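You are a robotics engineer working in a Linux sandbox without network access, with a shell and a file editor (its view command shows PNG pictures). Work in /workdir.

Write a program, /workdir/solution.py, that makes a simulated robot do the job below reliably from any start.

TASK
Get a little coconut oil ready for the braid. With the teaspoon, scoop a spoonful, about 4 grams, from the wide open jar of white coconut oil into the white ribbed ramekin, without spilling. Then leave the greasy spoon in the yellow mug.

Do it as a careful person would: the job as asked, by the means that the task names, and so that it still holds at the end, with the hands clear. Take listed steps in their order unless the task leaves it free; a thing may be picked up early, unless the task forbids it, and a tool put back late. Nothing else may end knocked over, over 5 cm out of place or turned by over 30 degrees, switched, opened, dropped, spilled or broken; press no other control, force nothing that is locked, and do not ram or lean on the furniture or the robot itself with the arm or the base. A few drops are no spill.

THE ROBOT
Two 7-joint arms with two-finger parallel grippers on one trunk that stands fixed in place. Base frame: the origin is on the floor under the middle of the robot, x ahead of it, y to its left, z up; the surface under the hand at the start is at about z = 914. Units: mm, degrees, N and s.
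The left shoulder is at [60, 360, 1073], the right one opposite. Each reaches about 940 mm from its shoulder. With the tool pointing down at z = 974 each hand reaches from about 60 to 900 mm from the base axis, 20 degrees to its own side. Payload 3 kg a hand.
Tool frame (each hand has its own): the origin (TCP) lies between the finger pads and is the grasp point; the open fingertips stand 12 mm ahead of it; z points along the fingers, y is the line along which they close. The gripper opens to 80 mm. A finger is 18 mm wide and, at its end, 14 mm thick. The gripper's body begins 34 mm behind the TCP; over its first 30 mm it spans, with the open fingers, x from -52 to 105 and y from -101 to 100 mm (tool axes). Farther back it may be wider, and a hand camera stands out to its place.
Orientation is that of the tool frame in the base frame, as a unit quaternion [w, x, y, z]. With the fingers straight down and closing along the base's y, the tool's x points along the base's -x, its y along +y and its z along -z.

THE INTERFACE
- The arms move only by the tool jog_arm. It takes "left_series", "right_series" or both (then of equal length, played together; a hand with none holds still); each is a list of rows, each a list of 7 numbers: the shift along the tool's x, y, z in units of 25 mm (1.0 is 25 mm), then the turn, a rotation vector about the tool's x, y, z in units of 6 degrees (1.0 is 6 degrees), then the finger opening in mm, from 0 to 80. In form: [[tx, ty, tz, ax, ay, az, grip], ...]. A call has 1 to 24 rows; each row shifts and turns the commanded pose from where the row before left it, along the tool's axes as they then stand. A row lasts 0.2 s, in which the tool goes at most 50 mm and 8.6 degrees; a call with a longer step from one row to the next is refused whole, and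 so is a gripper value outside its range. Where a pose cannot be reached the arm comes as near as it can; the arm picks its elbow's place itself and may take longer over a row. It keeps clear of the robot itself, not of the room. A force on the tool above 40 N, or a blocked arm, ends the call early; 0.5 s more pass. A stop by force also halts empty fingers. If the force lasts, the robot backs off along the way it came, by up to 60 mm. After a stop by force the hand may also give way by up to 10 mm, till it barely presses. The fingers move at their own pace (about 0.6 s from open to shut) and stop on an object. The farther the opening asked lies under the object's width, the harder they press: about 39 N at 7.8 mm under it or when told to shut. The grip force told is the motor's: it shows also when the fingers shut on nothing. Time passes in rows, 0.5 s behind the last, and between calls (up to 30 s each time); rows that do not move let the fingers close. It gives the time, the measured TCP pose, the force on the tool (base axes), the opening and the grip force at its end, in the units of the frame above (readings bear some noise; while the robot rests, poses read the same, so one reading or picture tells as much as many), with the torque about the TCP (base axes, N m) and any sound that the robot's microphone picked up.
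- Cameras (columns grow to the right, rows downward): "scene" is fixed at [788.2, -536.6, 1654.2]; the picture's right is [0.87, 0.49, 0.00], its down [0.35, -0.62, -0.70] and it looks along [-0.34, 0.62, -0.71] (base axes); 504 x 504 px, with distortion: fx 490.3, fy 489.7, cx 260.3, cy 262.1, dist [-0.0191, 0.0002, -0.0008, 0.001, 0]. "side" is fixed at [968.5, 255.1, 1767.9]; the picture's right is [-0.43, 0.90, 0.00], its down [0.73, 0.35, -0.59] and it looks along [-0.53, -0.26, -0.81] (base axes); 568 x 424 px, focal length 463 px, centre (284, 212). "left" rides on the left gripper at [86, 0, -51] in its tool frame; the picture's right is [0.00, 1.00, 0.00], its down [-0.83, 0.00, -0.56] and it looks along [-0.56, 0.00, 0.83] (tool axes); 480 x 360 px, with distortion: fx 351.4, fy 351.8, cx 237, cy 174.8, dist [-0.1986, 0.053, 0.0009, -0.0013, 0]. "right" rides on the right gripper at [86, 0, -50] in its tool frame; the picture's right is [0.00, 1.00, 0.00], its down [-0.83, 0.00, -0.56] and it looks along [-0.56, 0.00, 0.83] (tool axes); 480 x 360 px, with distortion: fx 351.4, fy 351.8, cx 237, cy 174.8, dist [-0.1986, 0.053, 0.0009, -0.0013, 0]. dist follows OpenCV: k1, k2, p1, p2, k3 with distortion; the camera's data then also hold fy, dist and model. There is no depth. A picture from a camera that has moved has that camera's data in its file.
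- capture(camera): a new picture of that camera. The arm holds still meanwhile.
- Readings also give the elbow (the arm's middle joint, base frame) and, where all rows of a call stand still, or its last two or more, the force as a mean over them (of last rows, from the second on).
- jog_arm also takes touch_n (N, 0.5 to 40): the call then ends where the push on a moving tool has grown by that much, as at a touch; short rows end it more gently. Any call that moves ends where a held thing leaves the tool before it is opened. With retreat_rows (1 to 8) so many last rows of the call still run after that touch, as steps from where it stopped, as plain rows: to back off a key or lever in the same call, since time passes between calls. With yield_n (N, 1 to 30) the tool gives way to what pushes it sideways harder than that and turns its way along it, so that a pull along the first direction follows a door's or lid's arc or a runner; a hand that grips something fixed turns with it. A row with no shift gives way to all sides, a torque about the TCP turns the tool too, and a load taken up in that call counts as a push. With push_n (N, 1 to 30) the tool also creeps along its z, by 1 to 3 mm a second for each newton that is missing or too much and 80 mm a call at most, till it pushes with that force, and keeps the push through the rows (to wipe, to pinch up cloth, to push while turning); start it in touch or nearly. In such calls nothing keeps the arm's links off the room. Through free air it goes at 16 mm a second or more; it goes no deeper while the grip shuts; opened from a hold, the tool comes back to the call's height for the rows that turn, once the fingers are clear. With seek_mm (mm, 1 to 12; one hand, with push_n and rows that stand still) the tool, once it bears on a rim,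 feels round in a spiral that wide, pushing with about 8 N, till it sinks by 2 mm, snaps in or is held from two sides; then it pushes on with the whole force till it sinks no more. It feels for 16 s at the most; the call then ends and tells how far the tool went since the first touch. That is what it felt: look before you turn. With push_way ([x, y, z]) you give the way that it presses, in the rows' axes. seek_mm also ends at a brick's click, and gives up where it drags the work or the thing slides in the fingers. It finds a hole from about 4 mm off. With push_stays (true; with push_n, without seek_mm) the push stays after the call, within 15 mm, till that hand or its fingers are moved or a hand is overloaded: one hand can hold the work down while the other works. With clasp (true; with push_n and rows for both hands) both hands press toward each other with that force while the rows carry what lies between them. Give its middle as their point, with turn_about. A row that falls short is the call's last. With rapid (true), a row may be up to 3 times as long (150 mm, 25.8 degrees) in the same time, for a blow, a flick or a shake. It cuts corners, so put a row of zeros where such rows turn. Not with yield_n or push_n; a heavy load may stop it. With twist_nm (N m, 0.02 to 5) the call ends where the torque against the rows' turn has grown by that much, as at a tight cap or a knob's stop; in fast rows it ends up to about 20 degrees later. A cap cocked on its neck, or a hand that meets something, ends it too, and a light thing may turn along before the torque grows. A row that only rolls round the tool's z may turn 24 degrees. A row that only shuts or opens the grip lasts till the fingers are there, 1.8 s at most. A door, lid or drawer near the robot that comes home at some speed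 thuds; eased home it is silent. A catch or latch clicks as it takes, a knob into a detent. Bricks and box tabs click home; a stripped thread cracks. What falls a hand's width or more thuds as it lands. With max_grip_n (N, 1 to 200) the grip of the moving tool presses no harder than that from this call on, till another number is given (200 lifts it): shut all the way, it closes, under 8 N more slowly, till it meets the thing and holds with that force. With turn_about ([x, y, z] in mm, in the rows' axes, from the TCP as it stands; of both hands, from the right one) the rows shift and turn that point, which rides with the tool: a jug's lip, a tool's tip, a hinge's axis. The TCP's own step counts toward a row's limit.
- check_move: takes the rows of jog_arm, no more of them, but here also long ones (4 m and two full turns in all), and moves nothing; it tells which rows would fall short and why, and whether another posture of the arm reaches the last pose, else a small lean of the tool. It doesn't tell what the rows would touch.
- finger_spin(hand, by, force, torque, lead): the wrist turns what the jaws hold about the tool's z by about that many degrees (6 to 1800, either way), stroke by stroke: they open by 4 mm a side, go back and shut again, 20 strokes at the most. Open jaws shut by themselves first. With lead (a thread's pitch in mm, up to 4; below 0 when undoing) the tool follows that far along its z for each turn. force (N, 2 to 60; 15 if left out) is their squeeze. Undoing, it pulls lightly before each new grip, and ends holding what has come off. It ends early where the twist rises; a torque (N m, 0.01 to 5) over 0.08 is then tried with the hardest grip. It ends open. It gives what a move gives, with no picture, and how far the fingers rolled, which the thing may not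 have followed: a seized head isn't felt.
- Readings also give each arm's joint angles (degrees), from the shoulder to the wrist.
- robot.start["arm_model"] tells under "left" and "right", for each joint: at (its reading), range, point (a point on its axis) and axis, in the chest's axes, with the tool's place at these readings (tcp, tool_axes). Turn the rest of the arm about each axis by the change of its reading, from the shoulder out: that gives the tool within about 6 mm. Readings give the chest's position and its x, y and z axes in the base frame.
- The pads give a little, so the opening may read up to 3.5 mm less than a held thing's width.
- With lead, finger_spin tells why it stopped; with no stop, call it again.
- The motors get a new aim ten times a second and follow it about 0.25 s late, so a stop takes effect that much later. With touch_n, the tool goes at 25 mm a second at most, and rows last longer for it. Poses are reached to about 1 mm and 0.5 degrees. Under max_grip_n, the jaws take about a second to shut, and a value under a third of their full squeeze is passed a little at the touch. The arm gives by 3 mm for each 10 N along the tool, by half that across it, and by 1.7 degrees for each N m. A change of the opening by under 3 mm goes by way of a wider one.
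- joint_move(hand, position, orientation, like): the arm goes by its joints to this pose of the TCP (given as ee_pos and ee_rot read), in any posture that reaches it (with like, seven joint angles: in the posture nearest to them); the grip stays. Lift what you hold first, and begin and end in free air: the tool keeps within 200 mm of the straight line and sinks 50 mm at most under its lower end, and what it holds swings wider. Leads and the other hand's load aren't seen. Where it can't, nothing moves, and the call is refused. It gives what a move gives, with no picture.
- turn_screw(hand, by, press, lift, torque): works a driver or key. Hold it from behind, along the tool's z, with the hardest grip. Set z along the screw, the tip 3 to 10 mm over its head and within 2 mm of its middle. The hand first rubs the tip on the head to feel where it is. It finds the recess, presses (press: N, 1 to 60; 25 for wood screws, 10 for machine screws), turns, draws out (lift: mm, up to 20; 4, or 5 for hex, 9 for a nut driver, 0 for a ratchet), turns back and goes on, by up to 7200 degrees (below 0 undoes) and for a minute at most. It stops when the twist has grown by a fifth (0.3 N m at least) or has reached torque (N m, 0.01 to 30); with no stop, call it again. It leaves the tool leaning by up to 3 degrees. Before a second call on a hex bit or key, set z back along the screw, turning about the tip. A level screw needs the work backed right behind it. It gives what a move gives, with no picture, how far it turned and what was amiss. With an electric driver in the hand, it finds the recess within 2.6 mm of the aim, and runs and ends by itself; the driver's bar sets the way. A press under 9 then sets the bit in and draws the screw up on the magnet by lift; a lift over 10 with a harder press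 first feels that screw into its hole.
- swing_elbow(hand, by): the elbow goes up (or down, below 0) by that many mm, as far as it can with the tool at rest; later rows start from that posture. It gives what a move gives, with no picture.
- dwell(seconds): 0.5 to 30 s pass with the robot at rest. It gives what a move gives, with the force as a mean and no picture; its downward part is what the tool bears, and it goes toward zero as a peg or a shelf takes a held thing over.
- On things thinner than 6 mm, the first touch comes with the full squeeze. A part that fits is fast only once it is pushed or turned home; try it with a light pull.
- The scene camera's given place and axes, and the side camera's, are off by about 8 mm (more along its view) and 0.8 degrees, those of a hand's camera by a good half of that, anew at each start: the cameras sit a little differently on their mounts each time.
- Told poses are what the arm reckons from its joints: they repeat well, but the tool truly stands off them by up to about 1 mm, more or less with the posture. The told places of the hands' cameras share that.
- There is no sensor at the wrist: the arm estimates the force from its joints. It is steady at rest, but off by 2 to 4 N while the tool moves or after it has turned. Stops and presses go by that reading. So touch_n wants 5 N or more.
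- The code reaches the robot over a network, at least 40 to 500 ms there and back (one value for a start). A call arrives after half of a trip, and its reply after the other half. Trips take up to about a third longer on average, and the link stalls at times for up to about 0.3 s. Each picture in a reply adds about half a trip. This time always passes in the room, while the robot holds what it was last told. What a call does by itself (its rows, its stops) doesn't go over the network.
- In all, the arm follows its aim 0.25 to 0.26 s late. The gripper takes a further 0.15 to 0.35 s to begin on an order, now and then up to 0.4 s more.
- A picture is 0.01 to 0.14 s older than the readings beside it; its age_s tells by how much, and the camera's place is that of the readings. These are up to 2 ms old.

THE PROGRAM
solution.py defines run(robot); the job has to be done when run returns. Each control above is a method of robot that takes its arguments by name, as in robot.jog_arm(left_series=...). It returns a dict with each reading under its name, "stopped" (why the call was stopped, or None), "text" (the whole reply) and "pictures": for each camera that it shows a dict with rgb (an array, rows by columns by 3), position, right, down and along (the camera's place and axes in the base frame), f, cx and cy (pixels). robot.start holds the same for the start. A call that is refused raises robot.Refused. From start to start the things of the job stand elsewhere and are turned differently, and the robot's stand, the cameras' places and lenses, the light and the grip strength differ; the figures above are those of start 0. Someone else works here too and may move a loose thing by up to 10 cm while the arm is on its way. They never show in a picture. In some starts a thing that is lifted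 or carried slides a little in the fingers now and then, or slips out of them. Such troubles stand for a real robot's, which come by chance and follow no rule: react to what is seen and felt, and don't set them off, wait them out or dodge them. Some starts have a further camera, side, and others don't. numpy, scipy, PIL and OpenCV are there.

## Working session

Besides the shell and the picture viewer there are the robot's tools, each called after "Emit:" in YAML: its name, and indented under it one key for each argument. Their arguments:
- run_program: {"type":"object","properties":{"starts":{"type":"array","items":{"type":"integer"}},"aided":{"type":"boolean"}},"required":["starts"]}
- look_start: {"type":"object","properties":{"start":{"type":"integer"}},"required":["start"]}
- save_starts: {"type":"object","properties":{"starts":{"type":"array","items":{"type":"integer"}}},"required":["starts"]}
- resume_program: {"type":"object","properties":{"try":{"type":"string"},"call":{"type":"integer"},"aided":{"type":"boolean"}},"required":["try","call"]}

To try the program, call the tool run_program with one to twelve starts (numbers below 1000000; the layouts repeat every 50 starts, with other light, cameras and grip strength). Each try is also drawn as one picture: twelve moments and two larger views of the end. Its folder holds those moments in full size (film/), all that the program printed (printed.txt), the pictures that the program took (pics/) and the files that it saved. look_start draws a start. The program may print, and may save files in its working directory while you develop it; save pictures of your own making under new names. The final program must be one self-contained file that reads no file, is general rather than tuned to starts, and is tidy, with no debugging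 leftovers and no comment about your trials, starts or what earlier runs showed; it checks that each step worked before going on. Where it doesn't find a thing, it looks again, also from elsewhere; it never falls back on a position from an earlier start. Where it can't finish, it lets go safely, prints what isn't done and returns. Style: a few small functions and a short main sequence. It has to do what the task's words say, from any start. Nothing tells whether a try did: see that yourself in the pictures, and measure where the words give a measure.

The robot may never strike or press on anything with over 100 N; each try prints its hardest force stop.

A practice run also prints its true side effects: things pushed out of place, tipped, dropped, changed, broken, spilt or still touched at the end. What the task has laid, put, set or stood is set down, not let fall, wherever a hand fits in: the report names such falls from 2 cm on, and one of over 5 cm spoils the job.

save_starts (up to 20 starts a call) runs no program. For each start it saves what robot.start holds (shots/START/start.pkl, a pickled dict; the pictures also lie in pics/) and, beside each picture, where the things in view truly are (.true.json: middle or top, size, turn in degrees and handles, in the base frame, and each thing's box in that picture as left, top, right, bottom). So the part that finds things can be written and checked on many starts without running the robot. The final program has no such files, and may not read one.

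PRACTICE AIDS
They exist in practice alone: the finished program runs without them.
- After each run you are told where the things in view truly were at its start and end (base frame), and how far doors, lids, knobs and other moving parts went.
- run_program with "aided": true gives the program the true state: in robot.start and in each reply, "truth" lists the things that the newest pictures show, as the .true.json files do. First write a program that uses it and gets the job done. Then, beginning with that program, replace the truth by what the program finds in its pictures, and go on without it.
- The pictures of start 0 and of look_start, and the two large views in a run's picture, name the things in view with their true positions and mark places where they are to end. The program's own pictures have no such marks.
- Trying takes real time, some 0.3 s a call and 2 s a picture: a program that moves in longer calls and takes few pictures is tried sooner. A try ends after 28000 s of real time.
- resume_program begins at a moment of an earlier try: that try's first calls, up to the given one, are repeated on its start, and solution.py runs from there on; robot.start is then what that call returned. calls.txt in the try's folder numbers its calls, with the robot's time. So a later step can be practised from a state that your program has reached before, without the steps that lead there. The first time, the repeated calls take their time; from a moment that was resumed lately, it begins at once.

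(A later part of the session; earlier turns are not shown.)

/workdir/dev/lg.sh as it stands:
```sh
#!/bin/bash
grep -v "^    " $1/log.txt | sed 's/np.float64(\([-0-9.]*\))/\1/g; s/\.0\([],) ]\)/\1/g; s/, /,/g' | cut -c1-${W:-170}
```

Emit:
run_program:
  starts: [5,8,12,7]
  aided: true

```text
start 5: the program ran to its end; ended at 130 s after 76 calls; force stops 0; side effects: none; picture: runs/022_start5/film.png
truly, at the start (base frame, mm): teaspoon middle [527.0, 153.0, 921.0], turned -129.0 degrees; coconut oil jar middle [495.0, -29.0, 954.0], turned 96.0 degrees; oil dish middle [777.0, -179.0, 937.0], turned -132.0 degrees; mug middle [609.0, -163.0, 961.0], turned -137.0 degrees; pizza key middle [503.0, -398.0, 1092.0], slid to -0.0 (shut 0.0, open 2.0); potato key middle [524.0, -398.0, 1092.0], slid to -0.0 (shut 0.0, open 2.0); veg key middle [503.0, -398.0, 1078.0], slid to -0.0 (shut 0.0, open 2.0); popcorn key middle [545.0, -398.0, 1092.0], slid to -0.0 (shut 0.0, open 2.0); plate key middle [524.0, -398.0, 1078.0], slid to -0.0 (shut 0.0, open 2.0); melt key middle [503.0, -398.0, 1064.0], slid to -0.0 (shut 0.0, open 2.0); drink key middle [545.0, -398.0, 1078.0], slid to -0.0 (shut 0.0, open 2.0); soften key middle [524.0, -398.0, 1064.0], slid to -0.0 (shut 0.0, open 2.0); one minute key middle [503.0, -398.0, 1050.0], slid to -0.0 (shut 0.0, open 2.0); reheat key middle [545.0, -398.0, 1064.0], slid to -0.0 (shut 0.0, open 2.0); thirty second key middle [524.0, -398.0, 1050.0], slid to -0.0 (shut 0.0, open 2.0); ten second key middle [545.0, -398.0, 1050.0], slid to -0.0 (shut 0.0, open 2.0)
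truly, at the end (base frame, mm): teaspoon middle [621.0, -138.0, 980.0], turned -90.0 degrees; coconut oil jar middle [495.0, -29.0, 954.0], turned 96.0 degrees; oil dish middle [777.0, -179.0, 937.0], turned -132.0 degrees; mug middle [609.0, -163.0, 961.0], turned -137.0 degrees; door release button middle [524.0, -396.0, 956.0], slid to -0.0 (shut 0.0, open 5.0); harbour picture middle [413.0, -787.0, 1355.0], turned 180.0 degrees; microwave middle [709.0, -569.0, 1049.0], turned -180.0 degrees
truly, parts that move: pizza key slides from 0 (shut) to 2 (open) mm: -0 at the start, -0 to -0 on the way, -0 at the end; potato key slides from 0 (shut) to 2 (open) mm: -0 at the start, -0 to -0 on the way, -0 at the end; veg key slides from 0 (shut) to 2 (open) mm: -0 at the start, -0 to -0 on the way, -0 at the end; popcorn key slides from 0 (shut) to 2 (open) mm: -0 at the start, -0 to -0 on the way, -0 at the end; plate key slides from 0 (shut) to 2 (open) mm: -0 at the start, -0 to -0 on the way, -0 at the end; melt key slides from 0 (shut) to 2 (open) mm: -0 at the start, -0 to -0 on the way, -0 at the end; drink key slides from 0 (shut) to 2 (open) mm: -0 at the start, -0 to -0 on the way, -0 at the end; soften key slides from 0 (shut) to 2 (open) mm: -0 at the start, -0 to -0 on the way, -0 at the end

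start 8: the program ran to its end; ended at 136 s after 91 calls; force stops 0; side effects: none; picture: runs/022_start8/film.png
truly, at the start (base frame, mm): teaspoon middle [565.0, 269.0, 921.0], turned -121.0 degrees; coconut oil jar middle [502.0, -60.0, 954.0], turned -118.0 degrees; oil dish middle [702.0, -106.0, 937.0], turned 112.0 degrees; mug middle [705.0, -251.0, 961.0], turned 0.0 degrees; pizza key middle [553.0, -448.0, 1092.0], slid to -0.0 (shut 0.0, open 2.0); potato key middle [574.0, -448.0, 1092.0], slid to -0.0 (shut 0.0, open 2.0); veg key middle [553.0, -448.0, 1078.0], slid to -0.0 (shut 0.0, open 2.0); popcorn key middle [595.0, -448.0, 1092.0], slid to -0.0 (shut 0.0, open 2.0); plate key middle [574.0, -448.0, 1078.0], slid to -0.0 (shut 0.0, open 2.0); melt key middle [553.0, -448.0, 1064.0], slid to -0.0 (shut 0.0, open 2.0); drink key middle [595.0, -448.0, 1078.0], slid to -0.0 (shut 0.0, open 2.0); soften key middle [574.0, -448.0, 1064.0], slid to -0.0 (shut 0.0, open 2.0); one minute key middle [553.0, -448.0, 1050.0], slid to -0.0 (shut 0.0, open 2.0); reheat key middle [595.0, -448.0, 1064.0], slid to -0.0 (shut 0.0, open 2.0); thirty second key middle [574.0, -448.0, 1050.0], slid to -0.0 (shut 0.0, open 2.0); ten second key middle [595.0, -448.0, 1050.0], slid to -0.0 (shut 0.0, open 2.0)
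truly, at the end (base frame, mm): teaspoon middle [697.0, -263.0, 981.0], turned 130.0 degrees; coconut oil jar middle [502.0, -60.0, 954.0], turned -118.0 degrees; oil dish middle [702.0, -106.0, 937.0], turned 112.0 degrees; mug middle [705.0, -251.0, 961.0], turned 1.0 degrees; pizza key middle [553.0, -448.0, 1092.0], slid to -0.0 (shut 0.0, open 2.0); potato key middle [574.0, -448.0, 1092.0], slid to -0.0 (shut 0.0, open 2.0); popcorn key middle [595.0, -448.0, 1092.0], slid to -0.0 (shut 0.0, open 2.0); door release button middle [574.0, -446.0, 956.0], slid to -0.0 (shut 0.0, open 5.0)
truly, parts that move: pizza key slides from 0 (shut) to 2 (open) mm: -0 at the start, -0 to -0 on the way, -0 at the end; potato key slides from 0 (shut) to 2 (open) mm: -0 at the start, -0 to -0 on the way, -0 at the end; veg key slides from 0 (shut) to 2 (open) mm: -0 at the start, -0 to -0 on the way, -0 at the end; popcorn key slides from 0 (shut) to 2 (open) mm: -0 at the start, -0 to -0 on the way, -0 at the end; plate key slides from 0 (shut) to 2 (open) mm: -0 at the start, -0 to -0 on the way, -0 at the end; melt key slides from 0 (shut) to 2 (open) mm: -0 at the start, -0 to -0 on the way, -0 at the end; drink key slides from 0 (shut) to 2 (open) mm: -0 at the start, -0 to -0 on the way, -0 at the end; soften key slides from 0 (shut) to 2 (open) mm: -0 at the start, -0 to -0 on the way, -0 at the end

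start 12: the program ran to its end; ended at 126 s after 74 calls; force stops 0; side effects: none; picture: runs/022_start12/film.png
truly, at the start (base frame, mm): teaspoon middle [654.0, 305.0, 921.0], turned 103.0 degrees; coconut oil jar middle [744.0, 7.0, 954.0], turned -4.0 degrees; oil dish middle [573.0, -152.0, 937.0], turned -82.0 degrees; mug middle [768.0, -123.0, 961.0], turned 8.0 degrees; popcorn key middle [545.0, -398.0, 1092.0], slid to -0.0 (shut 0.0, open 2.0); potato key middle [524.0, -398.0, 1092.0], slid to -0.0 (shut 0.0, open 2.0); drink key middle [545.0, -398.0, 1078.0], slid to -0.0 (shut 0.0, open 2.0); pizza key middle [503.0, -398.0, 1092.0], slid to -0.0 (shut 0.0, open 2.0); plate key middle [524.0, -398.0, 1078.0], slid to -0.0 (shut 0.0, open 2.0); reheat key middle [545.0, -398.0, 1064.0], slid to -0.0 (shut 0.0, open 2.0); veg key middle [503.0, -398.0, 1078.0], slid to -0.0 (shut 0.0, open 2.0); soften key middle [524.0, -398.0, 1064.0], slid to -0.0 (shut 0.0, open 2.0); ten second key middle [545.0, -398.0, 1050.0], slid to -0.0 (shut 0.0, open 2.0); melt key middle [502.0, -398.0, 1064.0], slid to -0.0 (shut 0.0, open 2.0); thirty second key middle [524.0, -398.0, 1050.0], slid to -0.0 (shut 0.0, open 2.0); one minute key middle [502.0, -398.0, 1050.0], slid to -0.0 (shut 0.0, open 2.0)
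truly, at the end (base frame, mm): teaspoon middle [750.0, -110.0, 982.0], turned -93.0 degrees; coconut oil jar middle [744.0, 7.0, 954.0], turned -4.0 degrees; oil dish middle [573.0, -152.0, 937.0], turned -82.0 degrees; mug middle [768.0, -123.0, 961.0], turned 8.0 degrees; pizza key middle [503.0, -398.0, 1092.0], slid to -0.0 (shut 0.0, open 2.0); veg key middle [503.0, -398.0, 1078.0], slid to -0.0 (shut 0.0, open 2.0); potato key middle [524.0, -398.0, 1092.0], slid to -0.0 (shut 0.0, open 2.0); melt key middle [502.0, -398.0, 1064.0], slid to -0.0 (shut 0.0, open 2.0); plate key middle [524.0, -398.0, 1078.0], slid to -0.0 (shut 0.0, open 2.0); popcorn key middle [545.0, -398.0, 1092.0], slid to -0.0 (shut 0.0, open 2.0); one minute key middle [502.0, -398.0, 1050.0], slid to -0.0 (shut 0.0, open 2.0); soften key middle [524.0, -398.0, 1064.0], slid to -0.0 (shut 0.0, open 2.0); drink key middle [545.0, -398.0, 1078.0], slid to -0.0 (shut 0.0, open 2.0); thirty second key middle [524.0, -398.0, 1050.0], slid to -0.0 (shut 0.0, open 2.0); reheat key middle [545.0, -398.0, 1064.0], slid to -0.0 (shut 0.0, open 2.0); ten second key middle [545.0, -398.0, 1050.0], slid to -0.0 (shut 0.0, open 2.0)
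truly, parts that move: popcorn key slides from 0 (shut) to 2 (open) mm: -0 at the start, -0 to -0 on the way, -0 at the end; potato key slides from 0 (shut) to 2 (open) mm: -0 at the start, -0 to -0 on the way, -0 at the end; drink key slides from 0 (shut) to 2 (open) mm: -0 at the start, -0 to -0 on the way, -0 at the end; pizza key slides from 0 (shut) to 2 (open) mm: -0 at the start, -0 to -0 on the way, -0 at the end; plate key slides from 0 (shut) to 2 (open) mm: -0 at the start, -0 to -0 on the way, -0 at the end; reheat key slides from 0 (shut) to 2 (open) mm: -0 at the start, -0 to -0 on the way, -0 at the end; veg key slides from 0 (shut) to 2 (open) mm: -0 at the start, -0 to -0 on the way, -0 at the end; soften key slides from 0 (shut) to 2 (open) mm: -0 at the start, -0 to -0 on the way, -0 at the end

start 7: the program ran to its end; ended at 121 s after 72 calls; force stops 0; side effects: none; picture: runs/022_start7/film.png
truly, at the start (base frame, mm): teaspoon middle [536.0, 225.0, 921.0], turned 34.0 degrees; coconut oil jar middle [647.0, -116.0, 954.0], turned 96.0 degrees; oil dish middle [685.0, 39.0, 937.0], turned -123.0 degrees; mug middle [630.0, -256.0, 961.0], turned 101.0 degrees; popcorn key middle [545.0, -348.0, 1092.0], slid to -0.0 (shut 0.0, open 2.0); potato key middle [524.0, -348.0, 1092.0], slid to -0.0 (shut 0.0, open 2.0); pizza key middle [503.0, -348.0, 1092.0], slid to -0.0 (shut 0.0, open 2.0); drink key middle [545.0, -348.0, 1078.0], slid to -0.0 (shut 0.0, open 2.0); plate key middle [524.0, -348.0, 1078.0], slid to -0.0 (shut 0.0, open 2.0); veg key middle [503.0, -348.0, 1078.0], slid to -0.0 (shut 0.0, open 2.0); reheat key middle [545.0, -348.0, 1064.0], slid to -0.0 (shut 0.0, open 2.0); soften key middle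 [524.0, -348.0, 1064.0], slid to -0.0 (shut 0.0, open 2.0); melt key middle [502.0, -348.0, 1064.0], slid to -0.0 (shut 0.0, open 2.0); ten second key middle [545.0, -348.0, 1050.0], slid to -0.0 (shut 0.0, open 2.0); thirty second key middle [524.0, -348.0, 1050.0], slid to -0.0 (shut 0.0, open 2.0); one minute key middle [502.0, -348.0, 1050.0], slid to -0.0 (shut 0.0, open 2.0)
truly, at the end (base frame, mm): teaspoon middle [640.0, -284.0, 980.0], turned 122.0 degrees; coconut oil jar middle [647.0, -116.0, 954.0], turned 96.0 degrees; oil dish middle [685.0, 39.0, 937.0], turned -123.0 degrees; mug middle [630.0, -256.0, 961.0], turned 101.0 degrees; pizza key middle [503.0, -348.0, 1092.0], slid to -0.0 (shut 0.0, open 2.0); veg key middle [503.0, -348.0, 1078.0], slid to -0.0 (shut 0.0, open 2.0); potato key middle [524.0, -348.0, 1092.0], slid to -0.0 (shut 0.0, open 2.0); melt key middle [502.0, -348.0, 1064.0], slid to -0.0 (shut 0.0, open 2.0); plate key middle [524.0, -348.0, 1078.0], slid to -0.0 (shut 0.0, open 2.0); popcorn key middle [545.0, -348.0, 1092.0], slid to -0.0 (shut 0.0, open 2.0); one minute key middle [502.0, -348.0, 1050.0], slid to -0.0 (shut 0.0, open 2.0); soften key middle [524.0, -348.0, 1064.0], slid to -0.0 (shut 0.0, open 2.0); drink key middle [545.0, -348.0, 1078.0], slid to -0.0 (shut 0.0, open 2.0); thirty second key middle [524.0, -348.0, 1050.0], slid to -0.0 (shut 0.0, open 2.0); reheat key middle [545.0, -348.0, 1064.0], slid to -0.0 (shut 0.0, open 2.0); ten second key middle [545.0, -348.0, 1050.0], slid to -0.0 (shut 0.0, open 2.0)
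truly, parts that move: popcorn key slides from 0 (shut) to 2 (open) mm: -0 at the start, -0 to -0 on the way, -0 at the end; potato key slides from 0 (shut) to 2 (open) mm: -0 at the start, -0 to -0 on the way, -0 at the end; pizza key slides from 0 (shut) to 2 (open) mm: -0 at the start, -0 to -0 on the way, -0 at the end; drink key slides from 0 (shut) to 2 (open) mm: -0 at the start, -0 to -0 on the way, -0 at the end; plate key slides from 0 (shut) to 2 (open) mm: -0 at the start, -0 to -0 on the way, -0 at the end; veg key slides from 0 (shut) to 2 (open) mm: -0 at the start, -0 to -0 on the way, -0 at the end; reheat key slides from 0 (shut) to 2 (open) mm: -0 at the start, -0 to -0 on the way, -0 at the end; soften key slides from 0 (shut) to 2 (open) mm: -0 at the start, -0 to -0 on the way, -0 at the end
```

```bash
cd /workdir; dev/lg.sh runs/022_start5 | sed -n 2,7p;  grep -A14 "> turn_over" runs/022_start5/log.txt | cut -c1-150; for k in 8 12 7; do echo "== $k"; dev/lg.sh runs/022_start$k | grep -B1 -A2 "press_level\|left the" | cut -c1-110; dev/lg.sh runs/022_start$k | sed -n 2,7p | cut -c1-110; done
```

```text
 align [0.22,-0.33,0.08] [89.4,-4.4,-52.6]
 align [-0.42,0.43,-0.15] [85.9,-5,-46.2]
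 vessel jar [494.2,-27.8] match 0.82 err [-0.8,1.2]
 vessel ramekin [773.2,-177.2] match 0.81 err [-3.8,1.8]
 vessel mug [618.8,-149.8] match 0.83 err [-3.8,0.6]
 spoon (0.78,[526.9,155,914,231,0,0],False,True) mid [526.9,155,921] true [527,153,921] yaw -129 tilt 0
== 8
 refit 0.85 [532.4,190.4,914,242.4,0,0] true [533,191,921] yaw -118 tilt 0
> press_level (-12,7.86,35,0,False) call 39
STOP 42 stopped in row 3 (left hand): the force on the tool changed by as much as was asked; the commanded pos
 refit 0.78 [532.6,189.9,914,242,0,0] true [533,191,921] yaw -118 tilt 0
 align [-0.43,-0.63,-0.27] [89,-0.6,-48.4]
 align [-0.03,0.32,-0.05] [85.6,-5,-56.1]
 vessel jar [498.3,-60.5] match 0.6 err [-3.7,-0.5]
 vessel ramekin [695.5,-105.3] match 0.78 err [-6.5,0.7]
 vessel mug [680.5,-249.5] match 0.62 err [-6,1.5]
 spoon (0.67,[563.5,268.9,914,239,0,0],False,True) mid [563.5,268.9,921] true [565,269,921] yaw -121 tilt 0
== 12
 align [-0.07,-0.2,-0.23] [86,6.5,-42.9]
 align [-0.37,0.32,-0.13] [85,4.6,-48]
 vessel jar [740.7,4.8] match 0.79 err [-3.3,-2.2]
 vessel ramekin [570,-151.8] match 1.03 err [-3,0.2]
 vessel mug [744.5,-127.5] match 0.63 err [-5.2,-1.9]
 spoon (0.79,[652.9,303.1,914,102.8,0,0],False,True) mid [652.9,303.1,921] true [654,305,921] yaw 103 tilt 0
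== 7
 align [0.25,-0.2,-0.27] [88.2,-5.3,-48.2]
 align [-0.03,0.08,-0.37] [89,0.8,-47]
 vessel jar [647.5,-116] match 0.84 err [0.5,0]
 vessel ramekin [685.2,39.7] match 0.81 err [0.2,0.7]
 vessel mug [631.8,-270.8] match 0.79 err [-1.8,3.4]
 spoon (0.71,[536.4,224.8,914,34.5,0,0],False,True) mid [536.4,224.8,921] true [536,225,921] yaw 34 tilt 0
```

```bash
cd /workdir && dev/lg.sh runs/022_start5 | sed -n 8,26p | cut -c1-120; grep -B5 -A1 "> find_spoon" runs/022_start5/log.txt | cut -c1-90; grep -A10 "> press_level" runs/022_start8/log.txt | cut -c1-100; dev/lg.sh runs/022_start8 | grep -A6 "> lay_down" | cut -c1-100; head -12 runs/022_start8/log.txt | cut -c1-100
```

```text
> grasp right [24] call 20
 chose right (-12,4,0,0,False) effort 0.0
 refit 0.93 [527.3,151.2,914,230.6,0,0] true [527,153,921] yaw -129 tilt 0
 refit -0.25 [538.5,144.3,914,223.4,0,0] true [488,69,921] yaw -125 tilt 0
> find_spoon call 27
 spoon (0.91,[487.9,70.8,914,234.7,0,0],False,True) mid [487.9,70.8,921] true [488,69,921] yaw -125 tilt 0
 spoon (0.9,[487.2,70.4,914,235,0,0],False,np.True_) mid [487.2,70.4,921] true [488,69,921] yaw -125 tilt 0
> grasp right [48] call 33
 chose right (-12,7.86,35,0,False) effort 92.86
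 refit 0.88 [488.2,68.7,914,235.1,0,0] true [488,69,921] yaw -125 tilt 0
 refit 0.92 [488.6,68.4,914,235.2,0,0] true [488,69,921] yaw -125 tilt 0
> press_level (-12,7.86,35,0,False) call 38
STOP 41 stopped in row 3 (right hand): the force on the tool changed by as much as was asked; the commanded pose now l
 refit 0.84 [488.6,68.3,914,235.6,0,0] true [489,69,921] yaw -125 tilt 0
> serve_oil call 46
> locate jar call 46
 vessel jar [494.7,-31] match 0.8 err [-0.3,-2]
> check_hold call 49
 hold (-13.58,7.86,35.19) match 0.73 mid [503.8,-11.2,1058.4] [240,6.1,0.1] true [504,-8,1057] yaw -120 tilt 6
 refit 0.93 [527.3, 151.2, 914.0, 230.6, 0.0, 0.0] true [527.0, 153.0, 921.0] yaw -129.0 t
    24 r 49.1 4 [534, 161, 948] [-130, 0] w 24.0 F [-1, 1, 1] q [27, 37, 26, 87, -18, 60, 
 refit -0.25 [538.5, 144.3, 914.0, 223.4, 0.0, 0.0] true [488.0, 69.0, 921.0] yaw -125.0 t
    26 r 50.9 1 [534, 161, 948] [-130, 0] w 19.8 F [-1, 0, 0] q [27, 37, 26, 87, -18, 60, 
    27 r 53.0 6 [535, 161, 1023] [-130, 0] w 19.8 F [2, 1, 0] q [27, 33, 28, 82, -16, 68, 
> find_spoon call 27
    29 r 55.1 6 [463, 134, 1177] [-160, -9] w 80.0 F [0, 0, 0] q [29, 22, 26, 74, -4, 93, 
> press_level (-12, 7.86, 35, 0, False) call 39
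    40 l 64.2 1 [539, 204, 950] [-118, -35] w 0.0 F [-2, 1, 4] q [-4, 9, 12, 127, 36, 62, 49]
    41 l 66.0 6 [560, 245, 939] [-117, -35] w 0.0 F [-1, 0, 2] q [-6, 13, 10, 123, 33, 64, 46]
    42 l 67.4 3 [562, 246, 932] [-118, -35] w 0.0 F [0, 1, 2] q [-6, 14, 10, 123, 33, 63, 45]
STOP 42 stopped in row 3 (left hand): the force on the tool changed by as much as was asked; the com
    43 l 68.5 3 [540, 204, 950] [-118, -35] w 24.0 F [-2, 2, 1] q [-4, 9, 12, 127, 36, 62, 49]
 refit 0.78 [532.6, 189.9, 914.0, 242.0, 0.0, 0.0] true [533.0, 191.0, 921.0] yaw -118.0 tilt 0
    45 l 70.2 5 [540, 204, 930] [-118, -35] w 24.0 F [2, 0, 0] q [-3, 12, 12, 127, 35, 60, 48]
    46 l 71.4 1 [540, 204, 930] [-118, -35] w 6.2 F [2, 0, 0] q [-3, 12, 12, 127, 35, 60, 48]
    47 l 72.2 1 [540, 204, 950] [-118, -35] w 6.2 F [0, -1, -1] q [-3, 10, 12, 126, 35, 62, 49]
> lay_down right call 47
> lay_down right call 47
 chose left [540,40,914,180,0,0] effort 0.0
> grasp right [24] call 53
 chose right (-12,7.86,35,0,False) effort 15.86
 refit 0.82 [539.8,40.6,914,180,0,0] true [541,40,921] yaw 180 tilt 0
 refit 0.82 [540.4,40.4,914,180,0,0] true [541,40,921] yaw 180 tilt 0
> serve_oil call 61
> survey call 0
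    1 r 2.3 8 [330, -400, 1300] [-180, 0] w 80.1 F [1, 0, 0] q [2, -47, -6, 125, -4, 102, -2]
    3 l 4.1 6 [481, 267, 1286] [-145, -24] w 80.1 F [-2, 0, 2] q [4, -10, 0, 96, 16, 111, 43]
    6 l 5.7 4 [604, 259, 1268] [-170, -9] w 80.1 F [-1, 1, 3] q [7, 7, 2, 80, 2, 102, 20]
    9 l 7.7 6 [548, 330, 1276] [145, -14] w 80.1 F [0, -1, 2] q [5, -3, 2, 90, -7, 105, -30]
 align [-0.43, -0.63, -0.27] [89.0, -0.6, -48.4]
    11 l 14.1 8 [329, 399, 1299] [-180, 0] w 80.1 F [2, 1, 1] q [-4, -48, -2, 126, -2, 101, -6]
    13 r 17.0 10 [481, -137, 1286] [145, -24] w 80.1 F [2, -3, 2] q [3, -5, 15, 92, 21, 107, 56]
    16 r 18.5 4 [603, -129, 1268] [170, -9] w 80.1 F [1, 0, 2] q [7, 15, 18, 69, 1, 104, 35]
    19 r 20.5 6 [548, -201, 1276] [-145, -14] w 80.1 F [-1, -2, 1] q [2, 3, 18, 83, -4, 108, -16]
 align [-0.03, 0.32, -0.05] [85.6, -5.0, -56.1]
 vessel jar [498.3, -60.5] match 0.6 err [-3.7, -0.5]
```

```bash
cd /workdir && ls . dev src && wc -l src/* && cat src/a_head.py src/b_geom.py src/c_arm.py
```

```text
.:
dev
pics
runs
shots
solution.py
src
start0
tmp

dev:
cam.py
crop.py
dbg0.py
dbg1.py
dm.py
dn.py
dry.py
e1.py
e10.py
e11.py
e12.py
e2.py
e3.py
e4.py
e5.py
e6.py
e7.py
e8.py
e9.py
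ed.py
flip.py
last.sh
layouts.py
lg.sh
lib0.py
mock.py
montage.py
mp.py
off.py
t1.py
t10.py
t11.py
t12.py
t13.py
t14.py
t15.py
t16.py
t17.py
t18.py
t19.py
t2.py
t20.py
t21.py
t22.py
t3.py
t4.py
t5.py
t6.py
t7.py
t8.py
t9.py

src:
a_head.py
b_geom.py
c_arm.py
d_see.py
e_job.py
f_main.py
   49 src/a_head.py
   87 src/b_geom.py
  193 src/c_arm.py
  206 src/d_see.py
  228 src/e_job.py
   37 src/f_main.py
  800 total
"""Scoop a spoonful of coconut oil from the jar into the ramekin, then leave the spoon in the mug.

Lengths are in mm and angles in degrees. A pose is [x, y, z, heading, pitch, bank]: its x axis
points along the heading, dipped by the pitch, and its z axis down, swung aside by the bank.
"""
from collections import namedtuple
from itertools import combinations, product

import cv2
import numpy as np
from scipy.ndimage import map_coordinates
from scipy.spatial.transform import Rotation

COUNTER = 914.0

# A vessel shows as a pale drum (radius ring, from foot up to level), darker within if hollow.
# Its rim has the radius mouth at the height top, and with its handle it fills the radius bulk.
Vessel = namedtuple("Vessel", "name ring foot level hollow mouth top bulk")
JAR = Vessel("jar", 39.3, COUNTER + 3, COUNTER + 57, False, 35.0, COUNTER + 80, 43.0)
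RAMEKIN = Vessel("ramekin", 45.0, COUNTER + 10, COUNTER + 44, True, 42.0, COUNTER + 46, 45.0)
MUG = Vessel("mug", 38.5, COUNTER + 95, COUNTER + 95, True, 37.0, COUNTER + 95, 77.0)
MICROWAVE_TOP = COUNTER + 275

# The teaspoon along its length, bowl last: place, half width, height when it lies face up.
SPOON_PROFILE = np.array([
    (-69, 2.0, 2.0), (-64, 4.4, 2.0), (-50, 4.5, 2.5), (-30, 4.1, 5.5), (-10, 3.3, 10.0), (0, 2.8, 12.0),
    (15, 2.2, 13.5), (23, 2.8, 13.0), (25, 4.2, 12.5), (28, 8.4, 11.8), (32, 11.3, 10.9), (38, 13.4, 10.0),
    (45, 14.5, 9.1), (52, 13.8, 8.7), (58, 11.8, 8.7), (63, 9.4, 8.9), (67, 6.2, 9.0), (70, 1.6, 9.0)])
TIP = np.array([70.0, 0.0, -9.0])
Spoon = namedtuple("Spoon", "match pose flipped lying")

# Balls (x, y, z, radius) that cover the hand, its camera and the last link, in the tool frame.
HAND_BALLS = np.array([(0, y, -55, 24) for y in range(-84, 85, 21)] + [
    (0, -80, -95, 30), (0, 80, -95, 30), (-38, 0, -62, 26), (93, 0, -67, 22), (55, 0, -85, 12),
    (0, 0, -140, 52), (0, 0, -240, 55)], float)
CAMERA, SIGHT = np.array([86.0, 0, -50]), np.array([-0.5624, 0, 0.8269])
UPPER_ARM, FOREARM = 327.0, 393.0
Posture = namedtuple("Posture", "balls twist bend span")
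Frame = namedtuple("Frame", "origin axes")


class Trouble(Exception):
    """The job cannot be carried on."""


class SpoonLost(Exception):
    """The spoon is not in the fingers as it should be, and has to be taken up anew."""


# ---------------------------------------------------------------- geometry

def wrap(angle):
    return (angle + 180) % 360 - 180


def unit(vector):
    return vector / np.linalg.norm(vector, axis=-1, keepdims=True)


def direction(heading):
    angle = np.radians(heading)
    return np.stack([np.cos(angle), np.sin(angle), np.zeros_like(angle)], -1)


def axes(pose):
    return Rotation.from_euler("ZXY", pose[..., [3, 5, 4]], degrees=True).as_matrix() * [1, -1, -1]


def place(pose, points):
    """Points given in the frame of a pose, or of many poses, in the outer frame."""
    origin = pose[:3] if pose.ndim == 1 else pose[:, None, :3]
    return origin + np.asarray(points, float) @ np.swapaxes(axes(pose), -1, -2)


def pose_with(point, at, heading, pitch=0, bank=0):
    """The pose, or poses, with this point of their own at the given place."""
    pose = np.stack(np.broadcast_arrays(0.0, 0.0, 0.0, heading, pitch, bank), -1)
    pose[..., :3] = at - np.einsum("...ij,...j", axes(pose), point)
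    return pose


def raised(pose, height):
    return pose + [0, 0, height, 0, 0, 0]


def in_steps(poses, step, turn):
    """The way through the poses in short steps, without the first pose."""
    way = []
    for start, end in zip(poses, poses[1:]):
        change = end - start
        count = max(np.linalg.norm(change[:3]) / step, np.linalg.norm(change[3:]) / turn, 1)
        way.extend(np.linspace(start, end, int(np.ceil(count)) + 1)[1:])
    return way


def spoon_line(places, flipped=False):
    """Points on the spoon's middle line, in its own frame."""
    height = np.interp(places, SPOON_PROFILE[:, 0], SPOON_PROFILE[:, 2])
    height = 17 - height - 0.085 * places if flipped else height
    return np.stack([places, np.zeros_like(height), -height], -1)


def spoon_half_width(places):
    return np.interp(places, SPOON_PROFILE[:, 0], SPOON_PROFILE[:, 1], left=0, right=0)


class Hold(namedtuple("Hold", "along depth lean turn flipped", defaults=(0, False))):
    """The spoon's place `along` lies `depth` ahead of the TCP; the hand leans back and is turned."""

    def hand(self, spoon):
        pinch = place(spoon, [spoon_line(self.along, self.flipped)])[..., 0, :]
        pitch, bank = spoon[..., 4:].T * np.cos(np.radians(self.turn))
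        return pose_with([0, 0, self.depth], pinch, spoon[..., 3] + self.turn, pitch - self.lean, bank)

    def spoon(self, hand):
        pinch, same = place(hand, [0, 0, self.depth]), np.cos(np.radians(self.turn))
        return pose_with(spoon_line(self.along, self.flipped), pinch, hand[3] - self.turn,
                         same * (hand[4] + self.lean), same * hand[5])


def gazes(target, distance, headings, slants):
    """Options for a hand to aim its camera at the target, slanted from straight down, best by the first slant."""
    return [(2 * abs(slant - slants[0]), [pose_with(CAMERA + distance * SIGHT, target, heading, slant - 34)], None)
            for heading, slant in product(headings, slants)]


def finger_balls(hand, opening):
    centres = [(0, side * (opening / 2 + y), z) for side in (-1, 1) for y, z in ((8, 2), (20, -24))]
    return np.c_[place(hand, centres), np.full(4, 13)]


def spoon_balls(spoon):
    places = np.linspace(-62, 60, 14)
    return np.c_[place(spoon, spoon_line(places)), spoon_half_width(places) + 3]


# ---------------------------------------------------------------- moving

class Arm:
    def __init__(self, robot, side, room):
        self.robot, self.side, self.room = robot, side, room
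        self.sign = 1 if side == "left" else -1
        self.state = robot.start
        self.shoulder = np.add(self.state["chest position"], self.state["arm_model"][side]["point"][0])
        self.opening, self.hold = 80.0, None
        self.mount = camera_mount(self.state["pictures"][side], self.tool, self.read("width"))

    def read(self, name):
        return np.array(self.state[f"{self.side}_{name}"], float)

    @property
    def rotation(self):
        return Rotation.from_quat(np.roll(self.read("ee_rot"), -1))

    @property
    def tool(self):
        return Frame(self.read("ee_pos"), self.rotation.as_matrix())

    def unwound(self, pose, twist):
        """The pose's heading, counted so that turning toward it keeps the last joint in its range."""
        x, y = self.shoulder[:2] - pose[:2]
        heading = np.degrees(np.arctan2(y, x)) % 360 + self.sign * (twist - 45)
        return heading + wrap(pose[3] - heading)

    @property
    def pose(self):
        angles = Rotation.from_matrix(self.tool.axes * [1, -1, -1]).as_euler("ZXY", degrees=True)
        pose = np.r_[self.read("ee_pos"), angles[[0, 2, 1]]]
        pose[3] = self.unwound(pose, self.read("joint angles")[6] + 45)
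        return pose

    def posture(self, poses):
        """How the arm would stand for each of the poses, with its elbow up."""
        poses = np.atleast_2d(poses)
        x, y, z = np.moveaxis(axes(poses), -1, 0)
        flange, elbow = poses[:, :3] - 207 * z, self.shoulder
        for _ in range(3):
            offset = unit(np.cross(z, np.cross(elbow - flange, z)))
            wrist = flange + 88 * offset
            span = np.linalg.norm(wrist - self.shoulder, axis=1, keepdims=True)
            out = (wrist - self.shoulder) / span
            ahead = np.minimum((UPPER_ARM ** 2 - FOREARM ** 2 + span ** 2) / (2 * span), UPPER_ARM)
            up = np.sqrt(UPPER_ARM ** 2 - ahead ** 2) * unit([0, 0, 1] - out * out[:, 2:])
            elbow = self.shoulder + ahead * out + up
        forearm = np.vstack([wrist + share * (elbow - wrist) for share in (0, 0.25, 0.5, 0.75)])
        hand = np.c_[np.vstack(place(poses, HAND_BALLS[:, :3])), np.tile(HAND_BALLS[:, 3], len(poses))]
        twist = np.degrees(np.arctan2(np.sum(offset * y, 1), np.sum(offset * x, 1)))
        bend = np.degrees(np.arccos(np.sum(unit(wrist - elbow) * z, 1)))
        return Posture(np.vstack([hand, np.insert(forearm, 3, 75, 1)]), wrap(self.sign * twist + 45), bend, span[:, 0])

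    def tips(self, pose, with_spoon=True):
        """Balls that cover the fingers and the spoon in them."""
        balls = finger_balls(pose, max(self.opening, self.read("width")))
        return np.vstack([balls, spoon_balls(self.hold.spoon(pose))]) if self.hold and with_spoon else balls

    def view(self, hide_spoon=True):
        picture = self.robot.capture(camera=self.side)["pictures"][self.side]
        return View(picture, self.tool, self.mount, self.tips(self.pose, hide_spoon))

    def route(self, goal):
        """The lowest clear way to the goal, bent toward the shoulder where it would overstretch the arm."""
        start = self.pose
        span = max(690, *self.posture([start, goal]).span)
        margin = np.clip(self.gap([start, goal]), 4, 12)
        for floor in np.arange(min(start[2], goal[2]), 1360, 20):
            up, over = (raised(pose, max(floor - pose[2], 0)) for pose in (start, goal))
            across = np.array(in_steps([up, over], 32, 7.9))
            excess = np.maximum(self.posture(across).span - span, 0)
            across[:, :2] += 1.1 * excess[:, None] * unit(self.shoulder[:2] - across[:, :2])
            if self.gap(across) >= margin:
                break
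        return [up] * int(up[2] > start[2]) + list(across) + [goal] * int(over[2] > goal[2])

    def gap(self, poses):
        return self.room.gap(np.vstack([self.posture(poses).balls, *map(self.tips, poses)]))

    def rows(self, way):
        point, rotation, rows = self.read("ee_pos"), self.rotation, []
        for pose in way:
            aim = Rotation.from_matrix(axes(pose))
            shift = rotation.inv().apply(pose[:3] - point) / 25
            turn = (rotation.inv() * aim).as_rotvec(degrees=True) / 6
            rows.append(np.r_[shift, turn, self.opening].tolist())
            point, rotation = pose[:3], aim
        return rows

    def reaches(self, poses):
        route = self.route(poses[0])
        rows = self.rows([*route[:-1:len(route) // 12 + 1], *poses])
        return f"{self.side} hand would fall short" not in self.robot.check_move(**{f"{self.side}_series": rows})

    def effort(self, poses):
        """How near the poses bring the arm to things and to its limits; infinite if too near."""
        posture = self.posture(poses)
        gap, span = self.room.gap(posture.balls), posture.span.max()
        twist, bend = np.abs(posture.twist).max(), posture.bend.min()
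        if gap < 2 or span > 722 or twist > 155 or bend < 30:
            return np.inf
        return np.maximum([20 - gap, span - 670, twist - 120, 55 - bend], 0) @ [6, 2, 2, 2]

    def least_effort(self, options):
        return min((cost + self.effort(poses) for cost, poses, _ in options), default=np.inf)

    def choose(self, options):
        """The easiest of the (cost, poses, label) options that the arm can do, as (poses, label)."""
        ranked, heading = [], self.pose[3]
        for cost, poses, label in options:
            poses = np.array(poses, float)
            poses[:, 3] += self.unwound(poses[0], self.posture(poses[0]).twist[0]) - poses[0, 3]
            ranked.append((cost + self.effort(poses) + 0.3 * abs(poses[0, 3] - heading), poses, label))
        for cost, poses, label in sorted(ranked, key=lambda option: option[0])[:8]:
            if np.isfinite(cost) and self.reaches(poses):
                return poses, label
        return None, None

    def play(self, rows, **limits):
        """Run the rows; False if the arm was stopped."""
        for first in range(0, len(rows), 24):
            self.state = self.robot.jog_arm(**{f"{self.side}_series": rows[first:first + 24]}, **limits)
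            if self.hold and (self.read("width") < 1.5 or "left the tool" in (self.state["stopped"] or "")):
                raise SpoonLost
            if self.state["stopped"]:
                return False
        return True

    def follow(self, poses, step=35, turn=8, **limits):
        """Go through the poses; True if the last one was reached."""
        free = self.play(self.rows(in_steps([self.pose, *poses], step, turn)), **limits)
        return free and np.linalg.norm(self.pose[:3] - poses[-1][:3]) < 5

    def travel(self, goal):
        return self.follow(self.route(goal))

    def park(self):
        self.travel(np.array([330.0, 400 * self.sign, 1300, 180, 0, 0]))

    def approach(self, options):
        """Go to the start of the easiest option, if need be by way of an easy posture: (poses, label)."""
        for _ in range(2):
            poses, label = self.choose(options)
            if poses is not None and self.travel(poses[0]):
                return poses, label
            self.travel(np.array([540.0, 120 * self.sign, 1080, 180, -10, 0]))
        raise Trouble(f"the {self.side} arm cannot reach its work")

    def look_at(self, target, distance, headings=range(0, 360, 15), slants=(5, 20, 35)):
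        self.approach(gazes(target, distance, headings, slants))
        return self.view()

    def set_fingers(self, opening, **limits):
        self.opening = float(opening)
        self.play([[0, 0, 0, 0, 0, 0, self.opening]], **limits)

    def feel_down_to(self, pose):
        self.follow([pose], step=4, touch_n=6)

    def release(self):
        """Open the fingers a little and draw them off what they held."""
        self.hold = None
        self.set_fingers(20)
        back = np.r_[place(self.pose, [0, 0, -25]), self.pose[3:]]
        self.follow([back, raised(back, 50)], step=15)
        self.opening = 80.0


class Room:
    """Where the things stand."""

    def __init__(self):
        self.centres = {}
        self.microwave = -250.0

    def free_spots(self, spots, but=None):
        """Those of the spots that no vessel, save the named one, takes up."""
        for vessel, centre in self.centres.items():
            if vessel is not but:
                spots = spots[np.linalg.norm(spots - centre, axis=1) > 70]
        return spots

    def gap(self, balls, tight=False):
        """The least room between the balls and the vessels, the microwave or the counter."""
        x, y, z, radius = balls.T
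        beside = [(np.maximum(y - self.microwave, 410 - x), MICROWAVE_TOP)]
        for vessel, at in self.centres.items():
            beside.append((np.hypot(x - at[0], y - at[1]) - (vessel.ring + 2 if tight else vessel.bulk), vessel.top))
        gaps = [np.hypot(np.maximum(side, 0), np.maximum(z - top, 0)) for side, top in beside]
        return (np.min([*gaps, z - COUNTER + 8], axis=0) - radius).min()
```

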